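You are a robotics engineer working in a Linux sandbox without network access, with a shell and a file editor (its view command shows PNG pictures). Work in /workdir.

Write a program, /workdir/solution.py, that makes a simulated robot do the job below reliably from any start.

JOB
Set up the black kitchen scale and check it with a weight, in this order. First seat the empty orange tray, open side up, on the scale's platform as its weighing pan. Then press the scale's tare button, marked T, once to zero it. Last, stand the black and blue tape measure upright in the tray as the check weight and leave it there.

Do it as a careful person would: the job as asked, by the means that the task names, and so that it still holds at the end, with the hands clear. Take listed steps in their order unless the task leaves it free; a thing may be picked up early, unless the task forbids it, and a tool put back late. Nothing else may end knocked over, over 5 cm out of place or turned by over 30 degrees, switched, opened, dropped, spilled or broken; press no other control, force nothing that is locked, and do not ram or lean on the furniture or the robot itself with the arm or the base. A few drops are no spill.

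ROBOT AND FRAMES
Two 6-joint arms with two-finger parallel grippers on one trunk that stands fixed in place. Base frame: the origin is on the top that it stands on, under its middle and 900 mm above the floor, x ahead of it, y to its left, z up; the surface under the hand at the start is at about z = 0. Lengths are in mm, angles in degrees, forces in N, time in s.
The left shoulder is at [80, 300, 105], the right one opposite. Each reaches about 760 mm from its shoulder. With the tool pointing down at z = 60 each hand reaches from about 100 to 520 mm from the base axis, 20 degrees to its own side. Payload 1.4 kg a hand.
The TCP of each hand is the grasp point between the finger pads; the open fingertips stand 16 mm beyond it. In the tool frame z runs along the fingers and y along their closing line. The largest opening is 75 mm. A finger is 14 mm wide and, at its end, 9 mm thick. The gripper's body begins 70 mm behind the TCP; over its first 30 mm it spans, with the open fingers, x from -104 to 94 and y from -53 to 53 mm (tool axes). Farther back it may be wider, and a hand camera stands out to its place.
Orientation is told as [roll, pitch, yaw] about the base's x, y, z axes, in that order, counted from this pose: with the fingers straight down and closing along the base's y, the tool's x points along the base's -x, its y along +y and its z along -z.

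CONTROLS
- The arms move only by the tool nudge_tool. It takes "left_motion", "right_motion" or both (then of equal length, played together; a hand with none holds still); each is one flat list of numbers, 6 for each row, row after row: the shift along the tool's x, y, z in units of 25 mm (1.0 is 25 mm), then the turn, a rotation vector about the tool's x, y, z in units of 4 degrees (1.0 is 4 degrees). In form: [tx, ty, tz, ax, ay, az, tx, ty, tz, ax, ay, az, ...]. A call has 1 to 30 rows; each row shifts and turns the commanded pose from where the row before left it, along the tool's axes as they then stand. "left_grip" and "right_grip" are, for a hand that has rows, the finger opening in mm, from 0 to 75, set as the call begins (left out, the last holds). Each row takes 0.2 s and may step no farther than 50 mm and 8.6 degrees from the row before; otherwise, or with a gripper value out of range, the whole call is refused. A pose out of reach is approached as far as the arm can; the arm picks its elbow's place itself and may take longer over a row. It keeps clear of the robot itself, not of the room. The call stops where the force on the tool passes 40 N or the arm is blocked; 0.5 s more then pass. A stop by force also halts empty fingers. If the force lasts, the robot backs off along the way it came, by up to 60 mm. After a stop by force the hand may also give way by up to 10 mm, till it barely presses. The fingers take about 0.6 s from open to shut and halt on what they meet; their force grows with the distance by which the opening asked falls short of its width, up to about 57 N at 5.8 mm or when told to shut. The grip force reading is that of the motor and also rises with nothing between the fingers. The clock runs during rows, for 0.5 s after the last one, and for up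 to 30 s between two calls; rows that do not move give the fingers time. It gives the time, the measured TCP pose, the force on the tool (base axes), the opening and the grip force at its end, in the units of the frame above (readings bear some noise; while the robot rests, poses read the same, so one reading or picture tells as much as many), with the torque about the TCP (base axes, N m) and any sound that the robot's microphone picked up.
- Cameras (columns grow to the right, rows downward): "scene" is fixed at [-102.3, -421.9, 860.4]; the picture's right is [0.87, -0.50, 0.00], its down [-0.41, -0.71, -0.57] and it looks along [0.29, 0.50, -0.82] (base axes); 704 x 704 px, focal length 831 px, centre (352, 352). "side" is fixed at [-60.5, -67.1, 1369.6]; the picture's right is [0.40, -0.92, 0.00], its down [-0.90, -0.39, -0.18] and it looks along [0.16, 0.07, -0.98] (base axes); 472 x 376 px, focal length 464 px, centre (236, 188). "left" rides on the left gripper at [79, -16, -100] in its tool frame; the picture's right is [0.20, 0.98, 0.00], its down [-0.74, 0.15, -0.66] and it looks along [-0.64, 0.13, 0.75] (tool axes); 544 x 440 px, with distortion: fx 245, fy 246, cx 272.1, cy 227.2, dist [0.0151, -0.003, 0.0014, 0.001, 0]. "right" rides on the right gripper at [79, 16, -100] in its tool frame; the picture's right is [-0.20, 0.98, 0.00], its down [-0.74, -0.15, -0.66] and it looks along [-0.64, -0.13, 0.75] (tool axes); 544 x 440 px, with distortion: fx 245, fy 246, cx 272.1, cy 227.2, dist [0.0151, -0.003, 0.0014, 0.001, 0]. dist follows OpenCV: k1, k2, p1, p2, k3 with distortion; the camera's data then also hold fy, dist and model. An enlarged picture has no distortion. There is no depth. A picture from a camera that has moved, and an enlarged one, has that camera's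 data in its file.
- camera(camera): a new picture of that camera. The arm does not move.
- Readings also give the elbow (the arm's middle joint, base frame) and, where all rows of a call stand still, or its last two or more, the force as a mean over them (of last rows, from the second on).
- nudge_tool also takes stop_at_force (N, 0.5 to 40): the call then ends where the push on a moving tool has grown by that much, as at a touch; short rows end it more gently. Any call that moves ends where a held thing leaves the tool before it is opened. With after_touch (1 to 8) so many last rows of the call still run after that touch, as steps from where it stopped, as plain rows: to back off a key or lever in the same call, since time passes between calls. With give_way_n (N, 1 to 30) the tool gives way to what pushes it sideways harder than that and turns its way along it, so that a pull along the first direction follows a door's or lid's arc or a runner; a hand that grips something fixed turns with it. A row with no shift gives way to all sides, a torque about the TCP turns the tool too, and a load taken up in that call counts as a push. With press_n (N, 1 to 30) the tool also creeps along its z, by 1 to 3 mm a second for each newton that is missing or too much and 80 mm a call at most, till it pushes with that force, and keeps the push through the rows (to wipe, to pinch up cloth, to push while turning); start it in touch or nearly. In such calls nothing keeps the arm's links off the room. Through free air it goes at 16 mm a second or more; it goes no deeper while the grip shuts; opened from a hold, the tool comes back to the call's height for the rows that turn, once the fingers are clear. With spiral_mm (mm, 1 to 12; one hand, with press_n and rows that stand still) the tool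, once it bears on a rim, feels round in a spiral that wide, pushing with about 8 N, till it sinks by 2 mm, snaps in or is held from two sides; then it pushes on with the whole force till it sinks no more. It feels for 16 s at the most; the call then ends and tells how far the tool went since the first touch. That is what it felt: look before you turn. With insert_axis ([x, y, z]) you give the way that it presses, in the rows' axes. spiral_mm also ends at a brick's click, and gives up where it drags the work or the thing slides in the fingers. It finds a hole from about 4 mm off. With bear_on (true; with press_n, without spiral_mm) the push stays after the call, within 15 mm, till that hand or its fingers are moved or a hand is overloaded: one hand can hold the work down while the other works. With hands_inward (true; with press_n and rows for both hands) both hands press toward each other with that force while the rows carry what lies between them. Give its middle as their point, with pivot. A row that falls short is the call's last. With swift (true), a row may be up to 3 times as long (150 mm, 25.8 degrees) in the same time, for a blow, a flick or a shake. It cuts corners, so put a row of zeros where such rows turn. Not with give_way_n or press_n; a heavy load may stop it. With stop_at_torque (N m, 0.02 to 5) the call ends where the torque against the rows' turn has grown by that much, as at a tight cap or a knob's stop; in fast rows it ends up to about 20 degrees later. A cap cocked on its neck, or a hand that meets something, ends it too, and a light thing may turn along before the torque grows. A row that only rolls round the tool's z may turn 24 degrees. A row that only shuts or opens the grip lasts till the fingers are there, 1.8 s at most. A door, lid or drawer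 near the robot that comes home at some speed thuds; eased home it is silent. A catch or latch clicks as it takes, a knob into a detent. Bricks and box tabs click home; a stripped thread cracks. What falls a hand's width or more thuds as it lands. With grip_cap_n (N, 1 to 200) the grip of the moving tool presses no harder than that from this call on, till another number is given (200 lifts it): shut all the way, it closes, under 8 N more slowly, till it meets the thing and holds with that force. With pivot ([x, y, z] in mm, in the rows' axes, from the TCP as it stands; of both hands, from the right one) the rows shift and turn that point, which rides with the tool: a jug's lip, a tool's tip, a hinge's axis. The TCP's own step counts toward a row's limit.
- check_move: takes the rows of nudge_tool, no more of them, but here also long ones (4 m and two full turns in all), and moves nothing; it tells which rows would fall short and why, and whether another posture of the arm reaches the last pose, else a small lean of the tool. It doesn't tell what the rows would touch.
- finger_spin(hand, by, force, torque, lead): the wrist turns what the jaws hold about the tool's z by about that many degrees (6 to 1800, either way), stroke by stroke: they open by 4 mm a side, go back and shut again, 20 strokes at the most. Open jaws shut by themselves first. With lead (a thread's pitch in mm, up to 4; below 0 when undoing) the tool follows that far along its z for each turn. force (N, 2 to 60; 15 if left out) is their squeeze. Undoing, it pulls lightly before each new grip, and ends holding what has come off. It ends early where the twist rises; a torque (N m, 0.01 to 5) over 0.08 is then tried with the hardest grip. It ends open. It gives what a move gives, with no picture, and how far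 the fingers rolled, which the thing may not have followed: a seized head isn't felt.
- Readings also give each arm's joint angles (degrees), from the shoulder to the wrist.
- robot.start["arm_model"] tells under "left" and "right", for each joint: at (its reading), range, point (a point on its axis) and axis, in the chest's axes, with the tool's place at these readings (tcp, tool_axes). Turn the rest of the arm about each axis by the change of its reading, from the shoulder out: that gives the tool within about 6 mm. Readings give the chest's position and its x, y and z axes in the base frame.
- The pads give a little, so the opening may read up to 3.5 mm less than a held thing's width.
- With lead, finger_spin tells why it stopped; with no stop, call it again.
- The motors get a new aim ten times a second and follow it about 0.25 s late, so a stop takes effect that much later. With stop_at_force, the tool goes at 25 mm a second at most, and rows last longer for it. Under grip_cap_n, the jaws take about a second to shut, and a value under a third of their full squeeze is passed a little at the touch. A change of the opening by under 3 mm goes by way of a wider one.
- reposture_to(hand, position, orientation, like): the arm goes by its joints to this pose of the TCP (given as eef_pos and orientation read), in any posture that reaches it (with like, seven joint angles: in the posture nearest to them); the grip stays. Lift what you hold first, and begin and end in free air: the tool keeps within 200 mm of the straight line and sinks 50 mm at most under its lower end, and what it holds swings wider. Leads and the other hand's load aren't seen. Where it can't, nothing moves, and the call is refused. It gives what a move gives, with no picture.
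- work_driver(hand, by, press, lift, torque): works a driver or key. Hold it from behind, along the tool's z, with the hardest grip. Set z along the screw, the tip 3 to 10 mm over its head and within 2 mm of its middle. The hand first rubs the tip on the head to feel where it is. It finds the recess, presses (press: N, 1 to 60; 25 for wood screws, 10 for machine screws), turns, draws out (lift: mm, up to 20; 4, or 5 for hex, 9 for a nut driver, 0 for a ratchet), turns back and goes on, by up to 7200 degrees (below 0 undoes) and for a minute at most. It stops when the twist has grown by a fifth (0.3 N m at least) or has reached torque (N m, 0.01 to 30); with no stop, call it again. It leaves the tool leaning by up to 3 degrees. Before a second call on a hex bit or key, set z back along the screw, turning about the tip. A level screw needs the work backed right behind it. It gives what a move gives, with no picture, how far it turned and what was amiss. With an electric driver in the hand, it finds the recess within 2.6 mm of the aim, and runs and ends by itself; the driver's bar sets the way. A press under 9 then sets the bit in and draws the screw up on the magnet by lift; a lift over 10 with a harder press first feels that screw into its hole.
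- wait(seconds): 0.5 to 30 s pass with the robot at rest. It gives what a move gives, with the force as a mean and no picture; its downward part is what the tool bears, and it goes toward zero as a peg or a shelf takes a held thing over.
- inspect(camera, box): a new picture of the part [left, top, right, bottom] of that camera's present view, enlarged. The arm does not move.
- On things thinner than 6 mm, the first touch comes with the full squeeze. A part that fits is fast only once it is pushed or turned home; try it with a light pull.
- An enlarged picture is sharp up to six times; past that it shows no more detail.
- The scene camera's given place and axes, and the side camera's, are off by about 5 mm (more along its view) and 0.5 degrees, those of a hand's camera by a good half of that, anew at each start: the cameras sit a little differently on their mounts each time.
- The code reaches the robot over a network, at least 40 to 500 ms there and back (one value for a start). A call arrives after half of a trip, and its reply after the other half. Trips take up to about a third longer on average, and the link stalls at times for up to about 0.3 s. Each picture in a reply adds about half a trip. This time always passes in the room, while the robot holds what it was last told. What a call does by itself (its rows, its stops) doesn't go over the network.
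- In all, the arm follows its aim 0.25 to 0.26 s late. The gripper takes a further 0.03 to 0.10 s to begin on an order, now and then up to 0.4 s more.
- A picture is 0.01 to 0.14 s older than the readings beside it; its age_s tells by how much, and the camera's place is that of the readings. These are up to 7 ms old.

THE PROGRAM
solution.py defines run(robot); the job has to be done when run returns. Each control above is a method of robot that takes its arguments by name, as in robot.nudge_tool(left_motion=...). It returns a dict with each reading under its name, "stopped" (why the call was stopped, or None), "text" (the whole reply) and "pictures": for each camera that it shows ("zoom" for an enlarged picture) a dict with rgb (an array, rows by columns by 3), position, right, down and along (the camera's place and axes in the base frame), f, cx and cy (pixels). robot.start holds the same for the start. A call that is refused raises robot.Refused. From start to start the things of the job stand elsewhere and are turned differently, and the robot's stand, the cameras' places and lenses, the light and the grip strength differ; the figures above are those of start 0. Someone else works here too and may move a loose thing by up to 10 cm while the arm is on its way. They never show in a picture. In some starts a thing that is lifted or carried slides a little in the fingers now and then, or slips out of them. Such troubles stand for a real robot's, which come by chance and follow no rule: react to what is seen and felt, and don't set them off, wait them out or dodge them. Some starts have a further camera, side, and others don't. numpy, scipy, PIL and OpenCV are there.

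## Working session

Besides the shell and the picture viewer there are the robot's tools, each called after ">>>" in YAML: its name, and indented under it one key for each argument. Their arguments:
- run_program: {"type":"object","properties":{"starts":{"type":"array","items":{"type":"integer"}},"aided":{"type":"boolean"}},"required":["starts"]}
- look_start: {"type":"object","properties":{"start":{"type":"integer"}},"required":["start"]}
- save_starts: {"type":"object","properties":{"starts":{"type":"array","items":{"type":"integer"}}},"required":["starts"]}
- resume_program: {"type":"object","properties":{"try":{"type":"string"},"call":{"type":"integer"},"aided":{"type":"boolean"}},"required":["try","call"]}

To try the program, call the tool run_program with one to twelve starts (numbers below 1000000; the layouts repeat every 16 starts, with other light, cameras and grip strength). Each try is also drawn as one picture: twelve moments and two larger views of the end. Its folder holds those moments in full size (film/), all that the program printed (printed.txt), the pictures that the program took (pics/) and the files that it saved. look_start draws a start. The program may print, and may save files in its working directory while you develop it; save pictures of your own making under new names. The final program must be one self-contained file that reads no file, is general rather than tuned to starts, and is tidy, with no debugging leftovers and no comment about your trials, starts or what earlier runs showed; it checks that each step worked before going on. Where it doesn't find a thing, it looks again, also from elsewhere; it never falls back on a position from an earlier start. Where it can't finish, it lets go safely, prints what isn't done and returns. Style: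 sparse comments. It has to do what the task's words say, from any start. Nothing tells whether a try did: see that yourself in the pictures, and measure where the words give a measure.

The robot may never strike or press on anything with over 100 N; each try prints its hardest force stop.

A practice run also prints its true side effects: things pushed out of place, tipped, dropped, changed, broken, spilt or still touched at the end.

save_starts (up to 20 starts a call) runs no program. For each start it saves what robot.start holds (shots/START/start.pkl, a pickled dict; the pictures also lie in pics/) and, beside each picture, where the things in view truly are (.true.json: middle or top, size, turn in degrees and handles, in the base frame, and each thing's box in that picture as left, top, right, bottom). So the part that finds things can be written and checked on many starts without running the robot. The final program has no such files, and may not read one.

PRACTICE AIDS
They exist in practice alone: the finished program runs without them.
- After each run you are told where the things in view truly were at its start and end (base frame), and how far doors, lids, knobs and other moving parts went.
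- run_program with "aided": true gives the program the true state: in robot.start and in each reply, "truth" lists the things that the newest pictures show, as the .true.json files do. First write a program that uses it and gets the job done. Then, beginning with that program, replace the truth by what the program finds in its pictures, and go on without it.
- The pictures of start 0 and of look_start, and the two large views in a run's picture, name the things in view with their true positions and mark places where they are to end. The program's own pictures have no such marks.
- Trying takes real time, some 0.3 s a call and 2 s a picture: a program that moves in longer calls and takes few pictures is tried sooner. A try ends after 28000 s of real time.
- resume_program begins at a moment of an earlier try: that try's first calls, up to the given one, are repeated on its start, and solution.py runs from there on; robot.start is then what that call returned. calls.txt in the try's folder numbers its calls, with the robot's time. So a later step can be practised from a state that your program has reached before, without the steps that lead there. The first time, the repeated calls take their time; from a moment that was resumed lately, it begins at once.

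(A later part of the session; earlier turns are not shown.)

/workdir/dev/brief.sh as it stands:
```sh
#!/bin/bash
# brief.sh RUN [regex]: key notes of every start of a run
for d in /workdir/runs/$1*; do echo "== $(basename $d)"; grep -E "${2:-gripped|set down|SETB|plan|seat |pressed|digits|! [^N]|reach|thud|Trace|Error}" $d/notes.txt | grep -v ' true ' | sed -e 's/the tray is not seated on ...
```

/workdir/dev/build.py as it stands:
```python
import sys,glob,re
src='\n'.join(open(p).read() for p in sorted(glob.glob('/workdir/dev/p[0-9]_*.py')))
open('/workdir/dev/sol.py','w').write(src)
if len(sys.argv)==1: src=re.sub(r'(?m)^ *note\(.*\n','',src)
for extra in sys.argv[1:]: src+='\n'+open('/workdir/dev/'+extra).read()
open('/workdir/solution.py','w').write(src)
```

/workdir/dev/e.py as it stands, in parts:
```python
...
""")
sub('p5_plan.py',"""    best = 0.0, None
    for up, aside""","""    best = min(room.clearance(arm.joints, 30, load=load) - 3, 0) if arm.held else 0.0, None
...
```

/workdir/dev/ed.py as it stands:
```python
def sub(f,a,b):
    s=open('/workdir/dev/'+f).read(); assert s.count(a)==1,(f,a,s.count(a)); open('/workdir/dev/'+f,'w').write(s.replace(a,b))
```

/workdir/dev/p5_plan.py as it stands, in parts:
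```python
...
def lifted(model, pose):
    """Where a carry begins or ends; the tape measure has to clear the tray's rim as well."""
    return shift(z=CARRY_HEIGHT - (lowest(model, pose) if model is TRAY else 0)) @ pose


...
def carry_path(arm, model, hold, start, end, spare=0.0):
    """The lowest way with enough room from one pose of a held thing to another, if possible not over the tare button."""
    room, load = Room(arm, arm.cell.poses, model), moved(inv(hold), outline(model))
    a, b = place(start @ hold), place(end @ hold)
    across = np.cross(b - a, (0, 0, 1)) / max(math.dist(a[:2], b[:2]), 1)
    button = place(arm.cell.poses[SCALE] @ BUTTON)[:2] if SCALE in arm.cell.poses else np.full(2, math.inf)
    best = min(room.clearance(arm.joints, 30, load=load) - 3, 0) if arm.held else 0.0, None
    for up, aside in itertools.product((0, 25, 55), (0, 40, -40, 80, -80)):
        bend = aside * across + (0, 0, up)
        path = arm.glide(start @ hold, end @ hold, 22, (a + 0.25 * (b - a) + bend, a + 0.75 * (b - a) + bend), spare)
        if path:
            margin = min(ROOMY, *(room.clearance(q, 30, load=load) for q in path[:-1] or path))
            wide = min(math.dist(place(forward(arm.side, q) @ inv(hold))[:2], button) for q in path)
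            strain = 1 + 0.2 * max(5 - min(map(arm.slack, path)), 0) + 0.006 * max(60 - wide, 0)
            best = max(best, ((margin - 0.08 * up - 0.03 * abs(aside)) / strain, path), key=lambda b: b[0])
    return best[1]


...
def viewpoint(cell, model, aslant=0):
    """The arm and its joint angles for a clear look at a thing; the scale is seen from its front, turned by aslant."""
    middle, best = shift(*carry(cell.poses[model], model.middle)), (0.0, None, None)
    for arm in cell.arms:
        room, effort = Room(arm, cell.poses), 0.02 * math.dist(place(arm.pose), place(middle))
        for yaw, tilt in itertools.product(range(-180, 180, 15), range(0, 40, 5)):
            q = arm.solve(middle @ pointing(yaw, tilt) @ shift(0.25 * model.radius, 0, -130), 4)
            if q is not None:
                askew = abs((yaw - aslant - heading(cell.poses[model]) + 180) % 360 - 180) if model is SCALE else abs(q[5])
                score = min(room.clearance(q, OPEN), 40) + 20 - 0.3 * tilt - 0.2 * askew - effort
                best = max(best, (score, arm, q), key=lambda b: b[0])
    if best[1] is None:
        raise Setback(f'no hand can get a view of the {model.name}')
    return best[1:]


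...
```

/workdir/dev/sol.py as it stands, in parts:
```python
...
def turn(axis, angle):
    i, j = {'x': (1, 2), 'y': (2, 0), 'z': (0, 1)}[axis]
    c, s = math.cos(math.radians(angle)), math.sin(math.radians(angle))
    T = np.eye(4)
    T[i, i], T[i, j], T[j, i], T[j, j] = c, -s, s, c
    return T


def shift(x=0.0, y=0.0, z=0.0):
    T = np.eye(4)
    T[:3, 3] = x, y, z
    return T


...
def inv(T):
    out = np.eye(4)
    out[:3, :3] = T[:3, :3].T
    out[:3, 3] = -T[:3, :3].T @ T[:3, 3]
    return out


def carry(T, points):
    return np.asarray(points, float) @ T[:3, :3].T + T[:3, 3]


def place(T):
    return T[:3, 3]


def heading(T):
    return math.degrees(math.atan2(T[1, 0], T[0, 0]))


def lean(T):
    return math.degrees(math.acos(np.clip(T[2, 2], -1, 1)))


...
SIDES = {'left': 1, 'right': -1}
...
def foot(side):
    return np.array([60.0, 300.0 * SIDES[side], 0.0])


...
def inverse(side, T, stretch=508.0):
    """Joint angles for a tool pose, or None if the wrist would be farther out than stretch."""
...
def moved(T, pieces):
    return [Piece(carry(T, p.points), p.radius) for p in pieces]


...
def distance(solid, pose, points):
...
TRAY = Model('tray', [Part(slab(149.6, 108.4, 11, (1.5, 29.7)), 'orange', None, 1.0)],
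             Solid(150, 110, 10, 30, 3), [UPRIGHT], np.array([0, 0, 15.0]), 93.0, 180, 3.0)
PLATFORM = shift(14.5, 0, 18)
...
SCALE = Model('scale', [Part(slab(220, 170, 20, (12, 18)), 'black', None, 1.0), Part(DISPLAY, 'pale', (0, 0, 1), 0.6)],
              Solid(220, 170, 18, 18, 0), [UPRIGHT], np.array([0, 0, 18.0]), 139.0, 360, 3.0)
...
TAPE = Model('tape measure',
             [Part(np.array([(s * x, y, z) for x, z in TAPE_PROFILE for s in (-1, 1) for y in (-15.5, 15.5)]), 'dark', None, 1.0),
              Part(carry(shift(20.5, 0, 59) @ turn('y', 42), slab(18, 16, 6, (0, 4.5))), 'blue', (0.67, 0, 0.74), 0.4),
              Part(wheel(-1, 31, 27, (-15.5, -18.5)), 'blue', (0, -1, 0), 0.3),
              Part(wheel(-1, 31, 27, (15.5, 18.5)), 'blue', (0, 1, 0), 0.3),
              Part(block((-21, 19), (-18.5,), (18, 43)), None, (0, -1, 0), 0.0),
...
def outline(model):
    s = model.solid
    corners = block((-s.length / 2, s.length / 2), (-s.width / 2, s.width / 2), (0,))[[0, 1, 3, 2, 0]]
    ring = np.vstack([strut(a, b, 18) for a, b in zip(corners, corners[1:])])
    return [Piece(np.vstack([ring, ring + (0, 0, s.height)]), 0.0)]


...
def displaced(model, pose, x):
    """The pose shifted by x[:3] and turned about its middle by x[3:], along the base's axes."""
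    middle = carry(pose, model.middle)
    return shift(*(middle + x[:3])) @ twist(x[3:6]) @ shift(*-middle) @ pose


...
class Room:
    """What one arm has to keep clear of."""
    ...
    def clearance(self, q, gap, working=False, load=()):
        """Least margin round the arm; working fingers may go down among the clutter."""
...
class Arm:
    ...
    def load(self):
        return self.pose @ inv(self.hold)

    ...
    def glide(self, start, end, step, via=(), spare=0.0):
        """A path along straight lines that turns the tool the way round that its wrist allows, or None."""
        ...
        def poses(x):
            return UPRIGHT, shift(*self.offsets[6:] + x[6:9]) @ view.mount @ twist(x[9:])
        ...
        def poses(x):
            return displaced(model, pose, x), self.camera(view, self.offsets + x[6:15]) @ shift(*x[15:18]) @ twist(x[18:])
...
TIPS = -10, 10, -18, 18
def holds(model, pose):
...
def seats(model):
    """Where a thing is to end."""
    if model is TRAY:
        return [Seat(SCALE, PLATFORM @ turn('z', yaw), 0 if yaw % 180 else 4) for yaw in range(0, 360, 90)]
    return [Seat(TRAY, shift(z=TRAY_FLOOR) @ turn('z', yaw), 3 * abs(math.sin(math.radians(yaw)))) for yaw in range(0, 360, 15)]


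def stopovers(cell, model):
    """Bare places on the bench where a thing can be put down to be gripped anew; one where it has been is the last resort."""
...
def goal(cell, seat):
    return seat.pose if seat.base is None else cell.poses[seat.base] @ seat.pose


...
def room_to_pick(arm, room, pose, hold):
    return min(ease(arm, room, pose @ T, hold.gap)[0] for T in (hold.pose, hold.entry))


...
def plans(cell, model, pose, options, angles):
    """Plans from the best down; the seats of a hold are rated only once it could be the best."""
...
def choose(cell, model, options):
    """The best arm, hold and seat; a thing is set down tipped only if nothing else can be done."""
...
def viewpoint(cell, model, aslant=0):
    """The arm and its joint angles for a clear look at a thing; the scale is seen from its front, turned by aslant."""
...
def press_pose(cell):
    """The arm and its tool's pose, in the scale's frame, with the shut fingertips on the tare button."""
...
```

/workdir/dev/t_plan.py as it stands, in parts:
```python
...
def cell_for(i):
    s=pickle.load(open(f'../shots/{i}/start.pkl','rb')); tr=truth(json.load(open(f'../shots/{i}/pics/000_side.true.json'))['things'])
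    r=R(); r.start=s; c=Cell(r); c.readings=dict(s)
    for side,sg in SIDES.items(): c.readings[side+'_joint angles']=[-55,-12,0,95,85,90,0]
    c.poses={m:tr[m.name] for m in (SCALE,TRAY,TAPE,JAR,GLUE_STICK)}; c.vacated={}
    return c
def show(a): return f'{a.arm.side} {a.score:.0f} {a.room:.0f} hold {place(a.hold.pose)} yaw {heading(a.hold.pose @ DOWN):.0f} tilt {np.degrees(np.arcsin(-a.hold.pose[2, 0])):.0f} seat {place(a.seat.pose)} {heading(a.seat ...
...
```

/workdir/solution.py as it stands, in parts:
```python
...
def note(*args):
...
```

```bash
cd /workdir/dev; ./brief.sh 026 'DROP|SETB|gripped|pressed|digits|LOOKBACK|Trace'; for d in ../runs/026*; do echo $d; tac $d/notes.txt | sed -n '1,/state/p' | tac | grep -v " true \|state" | sed 's/  */ /g' | cut -c1-110 | tail -7; done
```

```text
== 026_start208
[23] gripped 1.70 [ 1.6 54.3 32.1]
[45] pressed True [389.1 10.6 63. ] ['a touch in row 9
[49] digits [1]
[58] gripped 31.70 [ 1.3 -1. 43.9]
[78] LOOKBACK True
== 026_start212
[25] gripped 1.70 [ 0.7 -54. 31.3]
[45] pressed True [342. 9.8 65.4] ['a touch in row 8
[49] digits [1]
[57] gripped 31.90 [ 1.6 1.3 43.2]
[64] DROP [450.8 70.3 49.7]
[65] SETBACK let go
[77] gripped 31.80 [-0. -1.5 43.2]
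[94] LOOKBACK True
== 026_start213
[20] gripped 1.70 [ 0.7 -52.3 31. ]
[27] DROP [492.5 69.4 32.2]
[28] SETBACK let go
[43] gripped 1.70 [ 0.7 -52.8 31.2]
[63] pressed True [389.9 13. 63.2] ['a touch in row 10
[67] digits [1]
[76] gripped 31.80 [-0.6 0.4 43.2]
[94] LOOKBACK True
== 026_start214
[18] gripped 1.80 [ -0. -53.6 31.5]
[38] pressed True [395.1 11.3 64.2] ['a touch in row 8
[42] digits [1]
[51] gripped 31.70 [-0.5 -0.4 42.7]
[66] DROP corrupt before look back
[72] LOOKBACK False
== 026_start215
[27] gripped 1.90 [ 0.2 -54.3 30.5]
[47] pressed True [ 398.6 -486.6 65.5] ['a touch in row 9
[51] digits [1]
[51] DROP reseat after tare
[57] gripped 1.70 [ 0.7 -52.5 32.3]
[73] digits [1]
[81] gripped 31.80 [ 1.7 -1.1 41.6]
[83] SETBACK the tape slipped out of the fingers
[93] gripped 31.20 [ 0.7 0.1 42.4]
[115] LOOKBACK True
../runs/026_start208
[76] ring scene ring 0 sup 0.92 len 86/0 at [-4.5 -2.9 0. ] yaw 1.3 lean 0.0
[77] fixed scene tray 0.83 sup 1.00 len 413/0 at [500.2 65.5 18. ] yaw -90.0 lean 0.0
[78] fixed scene tape measure 0.77 sup 0.92 len 197/153 at [507.3 70.8 21. ] yaw 166.9 lean 0.0
[78] LOOKBACK True
../runs/026_start212
[93] fixed scene tray 0.82 sup 0.94 len 367/0 at [443.7 72.5 18. ] yaw 89.7 lean 0.1
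[94] fixed scene tape measure 0.86 sup 0.78 len 189/60 at [445.4 74. 21. ] yaw 16.2 lean 0.0
[94] LOOKBACK True
../runs/026_start213
[93] fixed scene tray 0.81 sup 0.97 len 368/0 at [498.9 68.4 18. ] yaw 89.8 lean 0.1
[94] fixed scene tape measure 0.75 sup 0.83 len 167/113 at [503.6 69.9 21. ] yaw -14.7 lean 0.0
[94] LOOKBACK True
../runs/026_start214
[71] fixed scene tape measure 0.67 sup 0.46 len 70/0 at [226.9 -73. 0. ] yaw 13.9 lean 0.0
[72] fixed scene tape measure 0.73 sup 0.78 len 158/94 at [503.6 77.6 21. ] yaw -14.4 lean 0.0
[72] LOOKBACK False
[75] hand left scale 0.92 sup 0.96 len 448/172 at [483.5 69.8 -0.1] yaw 0.1 lean 0.1
[75] hand left tray 0.58 sup 0.96 len 333/0 at [498.7 72.4 18.1] yaw -89.6 lean 0.1
[75] hand left tape measure 0.22 sup 0.88 len 187/0 at [507.3 74.6 21. ] yaw -15.3 lean 0.0
[75] hand left jar 2.97 sup 0.84 len 159/0 at [465.4 -52.6 -0.1] yaw -10.6 lean 0.0
../runs/026_start215
[109] fixed scene tray 0.44 sup 0.40 len 51/0 at [ 417. -245.6 0. ] yaw 170.3 lean 0.0
[110] fixed scene tape measure 0.87 sup 0.82 len 88/12 at [ 512.1 -430.6 21. ] yaw -21.9 lean 0.0
[111] fixed scene tape measure 0.63 sup 0.48 len 60/0 at [ 510.2 -436.6 38. ] yaw 79.9 lean 90.0
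[112] fixed scene tape measure 0.61 sup 0.45 len 88/0 at [ 483.9 -438.9 38. ] yaw -87.1 lean 90.0
[114] fixed side tray 0.94 sup 1.00 len 511/0 at [ 500.5 -432.6 18. ] yaw -89.4 lean 0.1
[115] fixed side tape measure 0.92 sup 0.98 len 176/49 at [ 500.4 -429. 21. ] yaw -14.1 lean 0.0
[115] LOOKBACK True
```

```bash
cd /workdir/dev; cat t_plan.py; echo ------; cat t_b.py | head -40; python3 - <<'E'
import json,glob
for s in range(16):
    seen={}
    for f in glob.glob(f'/workdir/shots/{s}/pics/*.true.json'):
        d=json.load(open(f)); th=d['things'] if isinstance(d,dict) else d
        for o in th:
            if o['name'] in('printed tray','tape measure','kitchen scale pan'): seen[o['name'][-4:]]=(tuple(int(v) for v in o.get('centre',o.get('top'))[:2]),o.get('yaw'))
    print(s,sorted(seen.items()))
E
```

```text
import sol,sys
from vis import *
sol.note=lambda *a:None
class R:
    pass
def cell_for(i):
    s=pickle.load(open(f'../shots/{i}/start.pkl','rb')); tr=truth(json.load(open(f'../shots/{i}/pics/000_side.true.json'))['things'])
    r=R(); r.start=s; c=Cell(r); c.readings=dict(s)
    for side,sg in SIDES.items(): c.readings[side+'_joint angles']=[-55,-12,0,95,85,90,0]
    c.poses={m:tr[m.name] for m in (SCALE,TRAY,TAPE,JAR,GLUE_STICK)}; c.vacated={}
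    return c
def show(a): return f'{a.arm.side} {a.score:.0f} {a.room:.0f} hold {place(a.hold.pose)} yaw {heading(a.hold.pose @ DOWN):.0f} tilt {np.degrees(np.arcsin(-a.hold.pose[2, 0])):.0f} seat {place(a.seat.pose)} {heading(a.seat.pose):.0f} {lean(a.seat.pose):.0f}'
if __name__=='__main__':
  for i in range(16):
    c=cell_for(i); line=f'{i}'; t0=time.time()
    for m in (TRAY,TAPE):
        try: p=choose(c,m,seats(m)+stopovers(c,m)); line+=' | '+show(p); c.vacated[m]=c.poses[m]; c.poses[m]=goal(c,p.seat)
        except Setback as e: line+=' | FAIL'
    a,q=viewpoint(c,SCALE); b,T=press_pose(c); line+=f' | view {a.side[0]} {heading(forward(a.side,q)@DOWN):.0f} {180-lean(forward(a.side,q)):.0f} press {b.side[0]} {heading(T@DOWN):.0f} {180-lean(T):.0f}'
    print(line,f'{time.time()-t0:.1f}s')
------
from t_plan import *
for i in map(int,sys.argv[1:]):
    c=cell_for(i); line=f'{i}'
    for m in (TRAY,TAPE):
        try:
            p=choose(c,m,seats(m)+stopovers(c,m))
            path=carry_path(p.arm,m,p.hold.pose,lifted(m,c.poses[m]),lifted(m,goal(c,p.seat)))
            room=Room(p.arm,c.poses,m); load=moved(inv(p.hold.pose),outline(m))
            zs=[lowest(m,forward(p.arm.side,q)@inv(p.hold.pose)) for q in path]
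            line+=f' | {p.arm.side} {p.score:.0f} seat {place(p.seat.pose)} zmax {max(zs):.0f} margin {min(room.clearance(q,30,load=load) for q in path):.0f}'
            c.vacated[m]=c.poses[m]; c.poses[m]=goal(c,p.seat)
        except Setback as e: line+=' | FAIL'
    print(line,flush=True)
0 [(' pan', ((498, 70), -90.0)), ('sure', ((60, -126), 47.0)), ('tray', ((219, 134), 7.0))]
1 [(' pan', ((498, 20), -90.0)), ('sure', ((82, -82), -35.0)), ('tray', ((240, 59), 0.0))]
2 [(' pan', ((498, 20), -90.0)), ('sure', ((102, 60), 151.0)), ('tray', ((240, 59), 0.0))]
3 [(' pan', ((498, 70), -90.0)), ('sure', ((121, -117), -158.0)), ('tray', ((240, 109), 0.0))]
4 [(' pan', ((448, 70), -90.0)), ('sure', ((26, -139), -18.0)), ('tray', ((190, 109), 0.0))]
5 [(' pan', ((498, 70), -90.0)), ('sure', ((72, -76), -18.0)), ('tray', ((240, 109), 0.0))]
6 [(' pan', ((498, 70), -90.0)), ('sure', ((71, -109), -177.0)), ('tray', ((240, 109), 0.0))]
7 [(' pan', ((498, -430), -90.0)), ('sure', ((-10, -550), 166.0)), ('tray', ((212, -369), -177.0))]
8 [(' pan', ((498, 70), -90.0)), ('sure', ((106, -31), -161.0)), ('tray', ((240, 109), 0.0))]
9 [(' pan', ((498, 20), -90.0)), ('sure', ((113, 44), 2.0)), ('tray', ((240, 59), 0.0))]
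10 [(' pan', ((498, 70), -90.0)), ('sure', ((82, -119), 27.0)), ('tray', ((240, 109), 0.0))]
11 [(' pan', ((498, 120), -90.0)), ('sure', ((83, -7), -84.0)), ('tray', ((240, 159), 0.0))]
12 [(' pan', ((498, 120), -90.0)), ('sure', ((25, 124), -41.0)), ('tray', ((240, 159), 0.0))]
13 [(' pan', ((498, 70), -90.0)), ('sure', ((81, -111), 0.0)), ('tray', ((240, 109), 0.0))]
14 [(' pan', ((448, 20), -90.0)), ('sure', ((17, -113), 73.0)), ('tray', ((190, 59), 0.0))]
15 [(' pan', ((498, 20), -90.0)), ('sure', ((10, -120), -180.0)), ('tray', ((240, 59), 0.0))]
```

```bash
cd /workdir/dev; python3 build.py; cat > t_rand.py <<'E'
from t_plan import *
seed=int(sys.argv[1]); rng=np.random.default_rng(seed)
base=cell_for(5); P0=dict(base.poses)
offs=[(0,0),(0,-50),(0,50),(-50,0),(-50,-50),(0,-500),(-50,50),(0,-450),(-50,-500),(0,100),(0,-100),(0,-550)]
for n in range(int(sys.argv[2])):
    c=cell_for(5); o=offs[rng.integers(len(offs))]
    c.poses={m:shift(*o)@p for m,p in P0.items()}
    if rng.random()<.4: c.poses[TRAY]=displaced(TRAY,c.poses[TRAY],np.array([rng.uniform(-35,5),rng.uniform(-5,30),0,0,0,rng.uniform(-12,12)]))
    while True:
        T=shift(rng.uniform(-15,125)+o[0],rng.uniform(-145,115)+o[1])@turn('z',rng.uniform(-180,180))
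        pts=carry(T,outline(TAPE)[0].points)
        if np.hypot(pts[:,0],pts[:,1]).min()>63 and distance(TRAY.solid,c.poses[TRAY],pts).min()>12 and all(np.abs(pts[:,:2]-foot(s)[:2]).__sub__((45,110)).max(1).min()>5 for s in SIDES): break
    c.poses[TAPE]=T; line=f'{o} tape {place(T)[:2].round()} {heading(T):.0f}'; bad=False
    try:
        for m in (TRAY,TAPE,TAPE,TAPE):
            p=choose(c,m,seats(m)+stopovers(c,m)); line+=f' | {p.arm.side[0]} {p.score:.0f}/{p.room:.0f}'+('' if p.seat.base else ' via')
            bad|=p.room<6 or lean(p.seat.pose)>1
            c.vacated[m]=c.poses[m]; c.poses[m]=goal(c,p.seat)
            if m is TRAY: viewpoint(c,SCALE); press_pose(c)
            if m is TAPE and p.seat.base: break
        else: line+=' LOOP'; bad=True
    except Setback as e: line+=f' FAIL {e}'; bad=True
    print(('BAD ' if bad else 'ok  ')+line,flush=True)
E
(OMP_NUM_THREADS=1 timeout 540 python3 t_rand.py 1 90 > ../tmp/r1.txt 2>&1 &) ; OMP_NUM_THREADS=1 timeout 540 python3 t_rand.py 2 90 > ../tmp/r2.txt 2>&1; sleep 5; cat ../tmp/r1.txt ../tmp/r2.txt | cut -c1-3 | sort | uniq -c; grep -hv "^ok" ../tmp/r1.txt ../tmp/r2.txt | sort | cut -c1-140
```

```text
      9 BAD
    112 ok 
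BAD (-50, -50) tape [-50. -83.] -20 | l 25/25 | l -29/3
BAD (-50, 0) tape [ 24. 107.] 66 | l 25/25 | l 5/6
BAD (-50, 0) tape [ 45. -95.] 109 | l 25/25 | l -20/2
BAD (-50, 0) tape [-42.  93.] -123 | l 25/25 | l -6/5
BAD (-50, 50) tape [ 8. 81.] -2 | l 25/25 | l -16/5
BAD (-50, 50) tape [-20.  85.] 14 | l 25/25 | l -23/2
BAD (-50, 50) tape [-62. -82.] 57 | l 25/25 FAIL no way found to move the tape measure
BAD (0, -100) tape [ 16. -89.] 11 | l 22/25 | r -16/4
BAD (0, 0) tape [ 69. -77.] -85 | l 25/25 | l -11/4
```

```bash
cd /workdir/dev; cat > t_r2.py <<'E'
from t_plan import *
base=cell_for(5); P0=dict(base.poses)
def trial(o,x,y,yaw):
    c=cell_for(5); c.poses={m:shift(*o)@p for m,p in P0.items()}
    c.vacated[TRAY]=c.poses[TRAY]; c.poses[TRAY]=c.poses[SCALE]@PLATFORM@turn('z',-90)
    c.poses[TAPE]=shift(x,y)@turn('z',yaw); return c
if __name__=='__main__':
    c=trial((-50,50),-62,-82,57)
    m=TAPE
    for angles in (0,),TIPS:
        ps=list(itertools.islice(plans(c,m,c.poses[m],seats(m)+stopovers(c,m),angles),30)); print(len(ps))
        for p in ps[:30:5]: print(show(p))
    for arm in c.arms:
        room=Room(arm,c.poses,m); r=sorted(((room_to_pick(arm,room,c.poses[m],h),i) for i,h in enumerate(holds(m,c.poses[m]))),reverse=True)[:3]; print(arm.side,r)
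E
python3 t_r2.py
```

```text
30
right 8 12 hold [-8.  0. 44.] yaw 0 tilt 30 seat [0. 0. 3.] 135 0
right -3 5 hold [ 0.  0. 42.] yaw 0 tilt 35 seat [0. 0. 3.] 135 0
right -18 12 hold [-8.  0. 44.] yaw 0 tilt 30 seat [190. 159.   0.] 60 0
right -23 9 hold [ 0.  0. 52.] yaw 0 tilt 35 seat [190. 159.   0.] 60 0
right -24 6 hold [ 0.  0. 42.] yaw 0 tilt 30 seat [190. 159.   0.] 60 0
right -28 5 hold [ 0.  0. 42.] yaw 0 tilt 35 seat [190. 159.   0.] 120 0
30
right -2 12 hold [-8.  0. 44.] yaw 0 tilt 30 seat [-3.9  3.9  8.6] 135 10
right -6 9 hold [ 0.  0. 52.] yaw 0 tilt 35 seat [-1.4  5.4  8.6] 105 10
right -9 12 hold [-8.  0. 44.] yaw 0 tilt 30 seat [ 0.   9.9 12.9] 90 18
right -13 5 hold [ 0.  0. 42.] yaw 0 tilt 35 seat [-2.8  4.8  8.6] 120 10
right -14 6 hold [-8.  0. 44.] yaw 0 tilt 25 seat [-3.9  3.9  8.6] 135 10
right -15 6 hold [ 0.  0. 42.] yaw 0 tilt 30 seat [-7.   7.  12.9] 135 18
left [(np.float64(-2.082254266203266), 115), (np.float64(-2.6640183477488732), 161), (np.float64(-4.11374511305857), 207)]
right [(np.float64(11.700479647969562), 48), (np.float64(9.037173547474987), 29), (np.float64(6.113575967942776), 47)]
```

```bash
cd /workdir/dev; python3 t_b.py 0 1 2 3 4 5 6 7 8 9 10 11 12 13 14 15 > ../tmp/b_old.txt & wait; python3 - <<'E'
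from ed import sub
sub('p5_plan.py','''    for up, aside in itertools.product((0, 25, 55), (0, 40, -40, 80, -80)):
        bend = aside * across + (0, 0, up)
''','''    for aside, up in itertools.product((0, 40, -40, 80, -80, 130, -130, 190, -190), (0, 25, 55)):
        if abs(aside) > 80 and best[0] > 5:
            break
        bend = aside * across + (0, 0, up)
''')
E
python3 build.py; cat > t_r3.py <<'E'
from t_r2 import *
rng=np.random.default_rng(int(sys.argv[1]))
cases=[((-50,50),-62,-82,57)] if sys.argv[1]=='1' else []
while len(cases)<int(sys.argv[2]):
    o=[(-50,50),(-50,0),(-50,-50),(0,0),(0,50),(0,-50)][rng.integers(6)]
    x,y,yaw=rng.uniform(-15,40)+o[0],rng.uniform(-145,115)+o[1],rng.uniform(-180,180)
    pts=carry(shift(x,y)@turn('z',yaw),outline(TAPE)[0].points)
    if np.hypot(pts[:,0],pts[:,1]).min()>63 and all((np.abs(pts[:,:2]-foot(s)[:2])-(45,110)).max(1).min()>5 for s in SIDES): cases.append((o,x,y,yaw))
for o,x,y,yaw in cases:
    c=trial(o,x,y,yaw); line=f'{o} tape {x:.0f} {y:.0f} {yaw:.0f}'; bad=False; m=TAPE
    try:
        for _ in range(3):
            p=choose(c,m,seats(m)+stopovers(c,m))
            path=carry_path(p.arm,m,p.hold.pose,lifted(m,c.poses[m]),lifted(m,goal(c,p.seat)))
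            room=Room(p.arm,c.poses,m); load=moved(inv(p.hold.pose),outline(m)); mg=min(room.clearance(q,30,load=load) for q in path)
            line+=f' | {p.arm.side[0]} {p.score:.0f}/{p.room:.0f} carry {mg:.0f}'+('' if p.seat.base else ' via')
            bad|=p.room<6 or lean(p.seat.pose)>1 or mg<6
            c.vacated[m]=c.poses[m]; c.poses[m]=goal(c,p.seat)
            if p.seat.base: break
        else: line+=' LOOP'; bad=True
    except Setback as e: line+=f' FAIL {e}'; bad=True
    print(('BAD ' if bad else 'ok  ')+line,flush=True)
E
(OMP_NUM_THREADS=1 timeout 400 python3 t_r3.py 1 45 > ../tmp/r1.txt 2>&1 &) ; OMP_NUM_THREADS=1 timeout 400 python3 t_r3.py 2 45 > ../tmp/r2.txt 2>&1; sleep 10; head -1 ../tmp/r1.txt; cat ../tmp/r1.txt ../tmp/r2.txt | cut -c1-3 | sort | uniq -c; grep -hv "^ok" ../tmp/r1.txt ../tmp/r2.txt | sort | cut -c1-140
```

```text
BAD (-50, 50) tape -62 -82 57 FAIL no way found to move the tape measure
     15 BAD
     66 ok 
BAD (-50, -50) tape -38 -185 120 | r 2/20 carry 2 via | l 35/25 carry 26
BAD (-50, -50) tape -60 -97 -16 | r 13/20 carry 2
BAD (-50, 0) tape -35 -94 179 | r -1/9 carry 3
BAD (-50, 0) tape -46 75 -162 FAIL no way found to move the tape measure
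BAD (-50, 0) tape -52 -101 30 | r 10/25 carry 5 via | l 36/25 carry 26
BAD (-50, 50) tape -28 126 52 | l 2/5 carry 14
BAD (-50, 50) tape -42 108 -161 | l 21/15 carry 5
BAD (-50, 50) tape -45 -72 -47 | l -65/0 carry 12 via | l 36/25 carry 26
BAD (-50, 50) tape -49 -92 118 | l -18/11 carry 5 via | l 36/25 carry 25
BAD (-50, 50) tape -52 -81 -10 | l -29/1 carry 2
BAD (-50, 50) tape -59 -80 173 | l -26/1 carry 2
BAD (-50, 50) tape -62 -82 57 FAIL no way found to move the tape measure
BAD (0, -50) tape 2 -92 159 | r -23/2 carry 18
BAD (0, 50) tape -0 96 -159 | l -12/3 carry 18
BAD (0, 50) tape 35 84 0 | l -19/3 carry 20
```

```bash
cd /workdir/dev; python3 t_b.py 0 1 2 3 4 5 6 7 8 9 10 11 12 13 14 15 > ../tmp/b_new.txt; diff ../tmp/b_old.txt ../tmp/b_new.txt && echo same; cat ../tmp/b_new.txt | sed 's/  */ /g'
```

```text
same
0 | left 25 seat [14.5 0. 18. ] zmax 60 margin 12 | left 35 seat [0. 0. 3.] zmax 81 margin 29
1 | left 23 seat [14.5 0. 18. ] zmax 60 margin 12 | right 31 seat [0. 0. 3.] zmax 81 margin 29
2 | left 23 seat [14.5 0. 18. ] zmax 60 margin 12 | right 25 seat [0. 0. 3.] zmax 81 margin 28
3 | left 25 seat [14.5 0. 18. ] zmax 60 margin 12 | left 35 seat [0. 0. 3.] zmax 81 margin 29
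4 | left 25 seat [14.5 0. 18. ] zmax 60 margin 12 | left 33 seat [0. 0. 3.] zmax 130 margin 17
5 | left 25 seat [14.5 0. 18. ] zmax 60 margin 12 | left 17 seat [0. 0. 3.] zmax 130 margin 9
6 | left 25 seat [14.5 0. 18. ] zmax 60 margin 12 | left 29 seat [0. 0. 3.] zmax 81 margin 29
7 | right 25 seat [14.5 0. 18. ] zmax 60 margin 12 | right 36 seat [0. 0. 3.] zmax 81 margin 29
8 | left 25 seat [14.5 0. 18. ] zmax 60 margin 12 | left 27 seat [0. 0. 3.] zmax 81 margin 28
9 | left 23 seat [14.5 0. 18. ] zmax 60 margin 12 | right 10 seat [240. 59. 0.] zmax 60 margin 28
10 | left 25 seat [14.5 0. 18. ] zmax 60 margin 12 | left 35 seat [0. 0. 3.] zmax 81 margin 29
11 | left 25 seat [14.5 0. 18. ] zmax 60 margin 12 | left 10 seat [0. 0. 3.] zmax 81 margin 29
12 | left 25 seat [14.5 0. 18. ] zmax 60 margin 12 | left 31 seat [0. 0. 3.] zmax 81 margin 29
13 | left 25 seat [14.5 0. 18. ] zmax 60 margin 12 | left 32 seat [0. 0. 3.] zmax 81 margin 28
14 | left 25 seat [14.5 0. 18. ] zmax 60 margin 12 | right 15 seat [0. 0. 3.] zmax 81 margin 23
15 | left 23 seat [14.5 0. 18. ] zmax 60 margin 12 | left 25 seat [0. 0. 3.] zmax 81 margin 29
```

```bash
cd /workdir/dev; cat > t_r4.py <<'E'
from t_r2 import *
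for case in (((-50,50),-62,-82,57),((-50,0),-46,75,-162)):
    c=trial(*case); m=TAPE; print(case)
    ps=list(itertools.islice(plans(c,m,c.poses[m],seats(m)+stopovers(c,m),(0,)),30))
    for p in ps[:30:14]:
        print(show(p)); arm=p.arm; hold=p.hold.pose
        start,end=lifted(m,c.poses[m]),lifted(m,goal(c,p.seat))
        room,load=Room(arm,c.poses,m),moved(inv(hold),outline(m))
        print(' start q',inverse(arm.side,start@hold).round(),'end q',inverse(arm.side,end@hold).round(),'clear at start',room.clearance(inverse(arm.side,start@hold),30,load=load))
        a,b=place(start@hold),place(end@hold); across=np.cross(b-a,(0,0,1))/math.dist(a[:2],b[:2])
        for aside in (0,80,-80,130,-130,190,-190):
            bend=aside*across+(0,0,25)
            path=arm.glide(start@hold,end@hold,22,(a+.25*(b-a)+bend,a+.75*(b-a)+bend),6)
            print('  ',aside,None if path is None else [int(max(room.clearance(q,30,load=load),-99)) for q in path][:12])
E
python3 t_r4.py
```

```text
((-50, 50), -62, -82, 57)
right 8 12 hold [-8.  0. 44.] yaw 0 tilt 30 seat [0. 0. 3.] 135 0Traceback (most recent call last):
  File "/workdir/dev/t_r4.py", line 9, in <module>
    print(' start q',inverse(arm.side,start@hold).round(),'end q',inverse(arm.side,end@hold).round(),'clear at start',room.clearance(inverse(arm.side,start@hold),30,load=load))
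                                                                  ^^^^^^^^^^^^^^^^^^^^^^^^^^^^^^^^
AttributeError: 'NoneType' object has no attribute 'round'
```

```bash
cd /workdir/dev; sed -i "s/inverse(arm.side,start@hold).round()/np.round(inverse(arm.side,start@hold,600))/; s/inverse(arm.side,end@hold).round()/inverse(arm.side,end@hold) is not None and inverse(arm.side,end@hold).round()/; s/room.clearance(inverse(arm.side,start@hold)/room.clearance(inverse(arm.side,start@hold,600)/" t_r4.py; python3 t_r4.py
```

```text
((-50, 50), -62, -82, 57)
right 8 12 hold [-8.  0. 44.] yaw 0 tilt 30 seat [0. 0. 3.] 135 0
 start q [131. -12. 120.  63. -29. -72.] end q False clear at start 5.232905888908014
   0 None
   80 None
   -80 None
   130 None
   -130 None
   190 None
   -190 None
right -23 9 hold [ 0.  0. 52.] yaw 0 tilt 35 seat [190. 159.   0.] 90 0
 start q [133. -12. 120.  63. -34. -73.] end q [72. 24. 82. 40. 10. 15.] clear at start 2.9465664897879993
   0 [-9, -15, -25, -29, -14, -12, -11, -5, 13, 33, 45, 52]
   80 [-4, 0, 4, 12, 24, 34, 42, 47, 53, 53, 52, 53]
   -80 [0, -12, -18, -27, -38, -48, -43, -25, -19, -23, -29, -7]
   130 [0, 2, 14, 26, 38, 44, 32, 30, 37, 48, 53, 52]
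   -130 [0, -13, -9, -13, -15, -28, -41, -54, -41, -22, -3, -4]
   190 [0, 6, 21, 34, 40, 36, 20, 4, -12, -26, -16, -6]
   -190 [0, -14, -15, -8, -18, -15, -24, -35, -49, -47, -52, -47]
right -28 5 hold [ 0.  0. 42.] yaw 0 tilt 35 seat [190. 159.   0.] 30 0
 start q [133. -12. 122.  60. -34. -73.] end q [ 80.  30.  74.  51. -26. -44.] clear at start 5.536408042492559
   0 [-7, -13, -27, -48, -40, -19, -11, -7, -9, -26, -22, -3]
   80 [-4, 0, 6, 10, 23, 36, 38, 38, 45, 48, 40, 38]
   -80 [0, -10, -14, -18, -28, -47, -48, -31, -10, 8, 22, 27]
   130 [0, 2, 14, 28, 39, 48, 51, 53, 53, 52, 53, 53]
   -130 [-1, -15, -11, -12, -17, -30, -34, -46, -46, -30, -18, -3]
   190 [0, 5, 21, 36, 40, 41, 26, 10, -4, -18, -7, 3]
   -190 None
((-50, 0), -46, 75, -162)
left -22 2 hold [-0.  -8.5 33.1] yaw 90 tilt 30 seat [0. 0. 3.] 0 0
 start q [-125.  -18.  128.   51.   24.   49.] end q [-35.  23.  81.  50.  16.  31.] clear at start 1.0233076794880032
   0 [-5, -2, 5, 9, 21, 39, 56, 60, 61, 62, 62, 63]
   80 [-6, -19, -23, -18, -14, -9, 8, 29, 40, 44, 53, 62]
   -80 [1, 6, 25, 45, 49, 43, 36, 30, 26, 25, 25, 29]
   130 [-6, -26, -37, -26, -17, -13, 0, 0, -5, -3, -3, -3]
   -130 [3, 13, 31, 27, 18, 11, 15, 16, 18, 5, -3, -4]
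   190 [-7, -29, -47, -36, -21, -18, -14, -29, -45, -43, -41, -40]
   -190 None
left -34 1 hold [-0.  -3.5 33.1] yaw 90 tilt 30 seat [0. 0. 3.] 30 0
 start q [-124.  -18.  128.   50.   23.   48.] end q [-36.  32.  66.  69.  27.  63.] clear at start 0.12934637638597124
   0 [-8, -6, 3, 9, 23, 39, 54, 60, 61, 62, 62, 63]
   80 [-10, -24, -27, -18, -14, -9, 11, 15, 15, 20, 29, 43]
   -80 [0, 4, 23, 45, 49, 54, 49, 45, 43, 33, 24, 25]
   130 [-11, -32, -41, -26, -17, -10, -1, -14, -28, -16, -4, -3]
   -130 [1, 8, 28, 40, 31, 25, 18, 10, 13, 14, 0, 0]
   190 [-12, -35, -50, -37, -22, -12, -24, -32, -45, -42, -41, -40]
   -190 None
left -41 1 hold [ -0.  -13.   33.3] yaw 90 tilt 25 seat [0. 0. 3.] -60 0
 start q [-123.  -16.  125.   54.   19.   48.] end q [-28.  26.  76.  57. -13. -30.] clear at start 0.39064724079090757
   0 [-5, -8, 1, 11, 20, 35, 53, 56, 59, 62, 62, 63]
   80 [-14, -25, -17, -18, -14, -9, 5, 27, 48, 61, 62, 62]
   -80 [0, 3, 19, 39, 39, 28, 15, 5, 3, 7, 17, 29]
   130 [-16, -34, -31, -21, -19, -14, 0, 11, 5, 6, 7, 8]
   -130 [3, 10, 26, 28, 19, 22, 22, 8, -13, -18, -7, 0]
   190 [-18, -40, -42, -24, -21, -12, 0, -22, -42, -42, -41, -40]
   -190 None
```

```bash
cd /workdir/dev; python3 - <<'E'
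from ed import sub
sub('p5_plan.py','''                askew = abs((yaw''','''                awry = abs((yaw''')
sub('p5_plan.py','''0.2 * askew - effort''','''0.2 * awry - effort''')
E
python3 build.py; cp ../solution.py final_027.py; diff final_024.py final_027.py | grep '^>' | cut -c1-150; cd /workdir; python3 -c "import solution; print('ok')"; rm -rf __pycache__; awk 'length>140' solution.py | wc -l; grep -c "note(" solution.py
```

```text
>         self.failed_grips, self.askew, self.dropped = [], set(), set()
>         self.pressed, self.clicked, self.tared, self.looked_back = False, False, False, False
>         whole = self.among_others(view, model)
>         for pose in self.candidates(whole, model, likely_spots(whole, model, 6), 45):
>         if model not in self.askew and model not in NEIGHBOURS:
>         if model not in self.askew:
>         if found.surprise > 25 and model not in self.askew:
>         for spread in [UNKNOWN] * (model not in self.askew) + [ASKEW] * (model in (TRAY, TAPE)):
>                         self.askew.add(model)
>     for aside, up in itertools.product((0, 40, -40, 80, -80, 130, -130, 190, -190), (0, 25, 55)):
>         if abs(aside) > 80 and best[0] > 5:
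>             break
>                 awry = abs((yaw - aslant - heading(cell.poses[model]) + 180) % 360 - 180) if model is SCALE else abs(q[5])
>                 score = min(room.clearance(q, OPEN), 40) + 20 - 0.3 * tilt - 0.2 * awry - effort
>     cell.dropped.discard(model)
>     cell.askew.discard(model)
>             cell.dropped.add(arm.held)
>             cell.askew |= cell.dropped & {TRAY}
> def look_back(cell):
>     """With the arms out of the way, tell whether the fixed cameras show the work as it was left."""
>     for arm in cell.arms:
>         arm.park()
>     left, cell.looked_back = dict(cell.poses), True
>     if cell.survey((TRAY, TAPE)) or any(apart(left[model], cell.poses[model])[0] > 22 for model in (TRAY, TAPE)):
>         cell.spreads[TRAY] = cell.spreads[TAPE] = UNKNOWN
>         return False
>     cell.poses = left
>     return True
> 
> 
>     if not tray_seated(cell) or TRAY in cell.dropped:
>             # The zero is read again afterwards, unless the tape measure weighs on the scale.
>             cell.tared = cell.tared and TAPE in on_scale(cell)
>     elif not tape_standing(cell) or TAPE in cell.dropped:
>         return cell.looked_back or look_back(cell)
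ok
0
0
```

>>> run_program:
  starts: [308,309,310,311,312,313,314,315,316,317,318,319]

```text
start 308: the program ran to its end; ended at 152 s after 76 calls; force stops 0; side effects: none; picture: runs/027_start308/film.png
truly, at the start (base frame, mm): printed tray middle [190.0, 109.0, 15.0], turned 0.0 degrees; kitchen scale pan top [448.0, 70.0, 18.0], turned -90.0 degrees; kitchen scale tare button middle [344.0, 15.0, 19.0], slid to -0.0 (shut 0.0, open 2.0); tape measure middle [26.0, -139.0, 33.0], turned -18.0 degrees; dryer heat dial middle [382.0, 300.0, 57.0], turned to 0.0 degrees (shut 0.0, open 180.0); printed block middle [400.0, -250.0, 18.0], turned -90.0 degrees; printed cup middle [400.0, -150.0, 38.0], turned -90.0 degrees; failed print middle [320.0, 303.0, 9.0], turned -90.0 degrees; printed knob middle [300.0, -175.0, 13.0], turned 132.0 degrees; glass cleaner bottle middle [430.0, -370.0, 112.0], turned 110.0 degrees; dryer lid middle [533.0, 360.0, 98.0], turned to -0.0 degrees (shut 0.0, open 100.0); dryer start button middle [385.0, 430.0, 53.0], slid to -0.0 (shut 0.0, open 2.0); spool dryer middle [509.0, 360.0, 46.0], turned -90.0 degrees; sponge middle [460.0, 198.0, 16.0]; lid middle [410.0, -50.0, 94.0], turned -90.0 degrees; scorched coaster middle [300.0, 215.0, 3.0], turned -82.0 degrees
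truly, at the end (base frame, mm): printed tray middle [447.0, 73.0, 33.0], turned -90.0 degrees; kitchen scale pan top [448.0, 70.0, 18.0], turned -90.0 degrees; kitchen scale tare button middle [344.0, 15.0, 19.0], slid to -0.0 (shut 0.0, open 2.0); tape measure middle [448.0, 73.0, 55.0], turned 15.0 degrees; pair of laser goggles middle [249.0, 414.0, 25.0], turned -86.0 degrees; plywood coaster middle [175.0, 530.0, 3.0], turned -87.0 degrees; engraver mains cord middle [272.0, 611.0, 21.0]; cleaning cloth middle [248.0, -322.0, 1.0]; clip lever middle [337.0, 499.0, 10.0], turned to -0.0 degrees (shut 0.0, open 35.0); binder clip middle [334.0, 497.0, 5.0], turned -60.0 degrees; dryer start button middle [385.0, 430.0, 53.0], slid to -0.0 (shut 0.0, open 2.0); clip lever middle [151.0, 287.0, 10.0], turned to -0.0 degrees (shut 0.0, open 35.0); glue stick cap middle [180.0, 230.0, 79.0], turned -90.0 degrees; binder clip middle [151.0, 284.0, 5.0], turned 10.0 degrees; glass cleaner bottle middle [430.0, -370.0, 112.0], turned 110.0 degrees; glue stick middle [180.0, 230.0, 39.0], turned -90.0 degrees
truly, parts that move: kitchen scale tare button slides from 0 (shut) to 2 (open) mm: -0 at the start, -0 to -0 on the way, -0 at the end; dryer heat dial turns from 0 (shut) to 180 (open) degrees: 0 at the start, 0 to 0 on the way, 0 at the end; dryer lid turns from 0 (shut) to 100 (open) degrees: -0 at the start, -0 to -0 on the way, -0 at the end; dryer start button slides from 0 (shut) to 2 (open) mm: -0 at the start, -0 to -0 on the way, -0 at the end; clip lever turns from 0 (shut) to 35 (open) degrees: -0 at the start, -0 to -0 on the way, -0 at the end; clip lever turns from 0 (shut) to 35 (open) degrees: -0 at the start, -0 to -0 on the way, -0 at the end;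 engraver power switch turns from -12 (shut) to 12 (open) degrees: -12 at the start, -12 to -12 on the way, -12 at the end; clip lever turns from 0 (shut) to 35 (open) degrees: -0 at the start, -0 to -0 on the way, -0 at the end
Done.

start 309: the program ran to its end; ended at 147 s after 72 calls; force stops 0; side effects: none; picture: runs/027_start309/film.png
truly, at the start (base frame, mm): printed tray middle [240.0, 109.0, 15.0], turned 0.0 degrees; kitchen scale pan top [498.0, 70.0, 18.0], turned -90.0 degrees; kitchen scale tare button middle [394.0, 15.0, 19.0], slid to -0.0 (shut 0.0, open 2.0); tape measure middle [72.0, -76.0, 33.0], turned -18.0 degrees; dryer heat dial middle [432.0, 300.0, 57.0], turned to 0.0 degrees (shut 0.0, open 180.0); failed print middle [370.0, 303.0, 9.0], turned -90.0 degrees; printed knob middle [350.0, -175.0, 13.0], turned 132.0 degrees; printed block middle [450.0, -250.0, 18.0], turned -90.0 degrees; printed cup middle [450.0, -150.0, 38.0], turned -90.0 degrees; dryer start button middle [435.0, 430.0, 53.0], slid to -0.0 (shut 0.0, open 2.0); scorched coaster middle [350.0, 215.0, 3.0], turned -82.0 degrees; glass cleaner bottle middle [480.0, -370.0, 112.0], turned 110.0 degrees; printed cube middle [270.0, -185.0, 10.0], turned 95.0 degrees; spool dryer middle [559.0, 360.0, 46.0], turned -90.0 degrees; sponge middle [510.0, 198.0, 16.0]; cleaning cloth middle [298.0, -322.0, 1.0]
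truly, at the end (base frame, mm): printed tray middle [502.0, 73.0, 33.0], turned -90.0 degrees; kitchen scale pan top [498.0, 70.0, 18.0], turned -90.0 degrees; kitchen scale tare button middle [394.0, 15.0, 19.0], slid to -0.0 (shut 0.0, open 2.0); tape measure middle [506.0, 74.0, 55.0], turned -15.0 degrees; pair of laser goggles middle [299.0, 414.0, 25.0], turned -86.0 degrees; plywood coaster middle [225.0, 530.0, 3.0], turned -87.0 degrees; clip lever middle [201.0, 287.0, 10.0], turned to -0.0 degrees (shut 0.0, open 35.0); cleaning cloth middle [298.0, -322.0, 1.0]; binder clip middle [201.0, 284.0, 5.0], turned 10.0 degrees; glue stick cap middle [230.0, 230.0, 79.0], turned -90.0 degrees; engraver mains cord middle [322.0, 611.0, 21.0]; clip lever middle [387.0, 499.0, 10.0], turned to -0.0 degrees (shut 0.0, open 35.0); engraver power switch middle [237.0, 705.0, 52.0], turned to -12.0 degrees (shut -12.0, open 12.0); glue stick middle [230.0, 230.0, 39.0], turned -90.0 degrees; binder clip middle [384.0, 497.0, 5.0], turned -60.0 degrees; dryer start button middle [435.0, 430.0, 53.0], slid to -0.0 (shut 0.0, open 2.0)
truly, parts that move: kitchen scale tare button slides from 0 (shut) to 2 (open) mm: -0 at the start, -0 to -0 on the way, -0 at the end; dryer heat dial turns from 0 (shut) to 180 (open) degrees: 0 at the start, 0 to 0 on the way, 0 at the end; dryer start button slides from 0 (shut) to 2 (open) mm: -0 at the start, -0 to -0 on the way, -0 at the end; glass cleaner bottle trigger turns from 0 (shut) to 20 (open) degrees: -0 at the start, -0 to -0 on the way, -0 at the end; clip lever turns from 0 (shut) to 35 (open) degrees: -0 at the start, -0 to -0 on the way, -0 at the end; clip lever turns from 0 (shut) to 35 (open) degrees: -0 at the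 start, -0 to -0 on the way, -0 at the end; engraver power switch turns from -12 (shut) to 12 (open) degrees: -12 at the start, -12 to -12 on the way, -12 at the end; clip lever turns from 0 (shut) to 35 (open) degrees: -0 at the start, -0 to -0 on the way, -0 at the end
Done.

start 310: the program ran to its end; ended at 139 s after 62 calls; force stops 0; side effects: none; picture: runs/027_start310/film.png
truly, at the start (base frame, mm): printed tray middle [240.0, 109.0, 15.0], turned 0.0 degrees; kitchen scale pan top [498.0, 70.0, 18.0], turned -90.0 degrees; kitchen scale tare button middle [394.0, 15.0, 19.0], slid to -0.0 (shut 0.0, open 2.0); tape measure middle [71.0, -109.0, 33.0], turned -177.0 degrees; dryer heat dial middle [432.0, 300.0, 57.0], turned to 0.0 degrees (shut 0.0, open 180.0); failed print middle [370.0, 303.0, 9.0], turned -90.0 degrees; printed knob middle [350.0, -175.0, 13.0], turned 132.0 degrees; printed block middle [450.0, -250.0, 18.0], turned -90.0 degrees; printed cup middle [450.0, -150.0, 38.0], turned -90.0 degrees; dryer start button middle [435.0, 430.0, 53.0], slid to -0.0 (shut 0.0, open 2.0); scorched coaster middle [350.0, 215.0, 3.0], turned -82.0 degrees; printed cube middle [270.0, -185.0, 10.0], turned 95.0 degrees; glass cleaner bottle middle [480.0, -370.0, 112.0], turned 110.0 degrees; lid middle [460.0, -50.0, 94.0], turned -90.0 degrees; glue stick cap middle [230.0, 230.0, 79.0], turned -90.0 degrees; cleaning cloth middle [298.0, -322.0, 1.0]
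truly, at the end (base frame, mm): printed tray middle [500.0, 73.0, 33.0], turned -90.0 degrees; kitchen scale pan top [498.0, 70.0, 18.0], turned -90.0 degrees; kitchen scale tare button middle [394.0, 15.0, 19.0], slid to -0.0 (shut 0.0, open 2.0); tape measure middle [70.0, -114.0, 33.0], turned 179.0 degrees; pair of laser goggles middle [299.0, 414.0, 25.0], turned -86.0 degrees; plywood coaster middle [225.0, 530.0, 3.0], turned -87.0 degrees; clip lever middle [201.0, 287.0, 10.0], turned to -0.0 degrees (shut 0.0, open 35.0); engraver mains cord middle [322.0, 611.0, 21.0]; binder clip middle [201.0, 284.0, 5.0], turned 10.0 degrees; glue stick cap middle [230.0, 230.0, 79.0], turned -90.0 degrees; cleaning cloth middle [298.0, -322.0, 1.0]; clip lever middle [387.0, 499.0, 10.0], turned to -0.0 degrees (shut 0.0, open 35.0); binder clip middle [384.0, 497.0, 5.0], turned -60.0 degrees; glue stick middle [230.0, 230.0, 39.0], turned -90.0 degrees; dryer start button middle [435.0, 430.0, 53.0], slid to -0.0 (shut 0.0, open 2.0); glass cleaner bottle trigger middle [490.0, -399.0, 180.0], turned to -0.0 degrees (shut 0.0, open 20.0)
truly, parts that move: kitchen scale tare button slides from 0 (shut) to 2 (open) mm: -0 at the start, -0 to -0 on the way, -0 at the end; dryer heat dial turns from 0 (shut) to 180 (open) degrees: 0 at the start, 0 to 0 on the way, 0 at the end; dryer start button slides from 0 (shut) to 2 (open) mm: -0 at the start, -0 to -0 on the way, -0 at the end; glass cleaner bottle trigger turns from 0 (shut) to 20 (open) degrees: -0 at the start, -0 to -0 on the way, -0 at the end; clip lever turns from 0 (shut) to 35 (open) degrees: -0 at the start, -0 to -0 on the way, -0 at the end; clip lever turns from 0 (shut) to 35 (open) degrees: -0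 at the start, -0 to -0 on the way, -0 at the end; clip lever turns from 0 (shut) to 35 (open) degrees: -0 at the start, -0 to -0 on the way, -0 at the end; dryer lid turns from 0 (shut) to 100 (open) degrees: -0 at the start, -0 to -0 on the way, -0 at the end
Setback: the tape measure slipped out of the fingers.
Setback: no free way for the left arm.
Setback: no free way for the left arm.
Setback: no free way for the left arm.
Setback: no free way for the left arm.
Setback: no free way for the left arm.
Not done: the tape measure does not stand in the tray.

start 311: the program ran to its end; ended at 177 s after 80 calls; force stops 0; side effects: none; picture: runs/027_start311/film.png
truly, at the start (base frame, mm): printed tray middle [212.0, -369.0, 15.0], turned -177.0 degrees; kitchen scale pan top [498.0, -430.0, 18.0], turned -90.0 degrees; kitchen scale tare button middle [394.0, -485.0, 19.0], slid to -0.0 (shut 0.0, open 2.0); tape measure middle [-10.0, -550.0, 33.0], turned 166.0 degrees; engraver start button middle [238.0, 270.0, 53.0], slid to -0.0 (shut 0.0, open 2.0); printed bracket middle [220.0, -545.0, 20.0], turned -16.0 degrees; laser head middle [441.0, 265.0, 147.0], slid to -0.0 (shut 0.0, open 310.0); engraver power switch middle [237.0, 205.0, 52.0], turned to -12.0 degrees (shut -12.0, open 12.0); printed gear middle [220.0, -475.0, 4.0], turned -90.0 degrees; sanding block middle [240.0, -620.0, 15.0], turned -10.0 degrees; printed cube middle [210.0, -685.0, 10.0], turned 58.0 degrees; printed gear middle [295.0, -490.0, 4.0], turned -53.0 degrees; printed bracket middle [325.0, -565.0, 20.0], turned 21.0 degrees; engraver gantry middle [452.0, 436.0, 117.0], slid to -0.0 (shut -80.0, open 110.0); printed cube middle [270.0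, -685.0, 10.0], turned 95.0 degrees; engraver mains cord middle [322.0, 111.0, 21.0]
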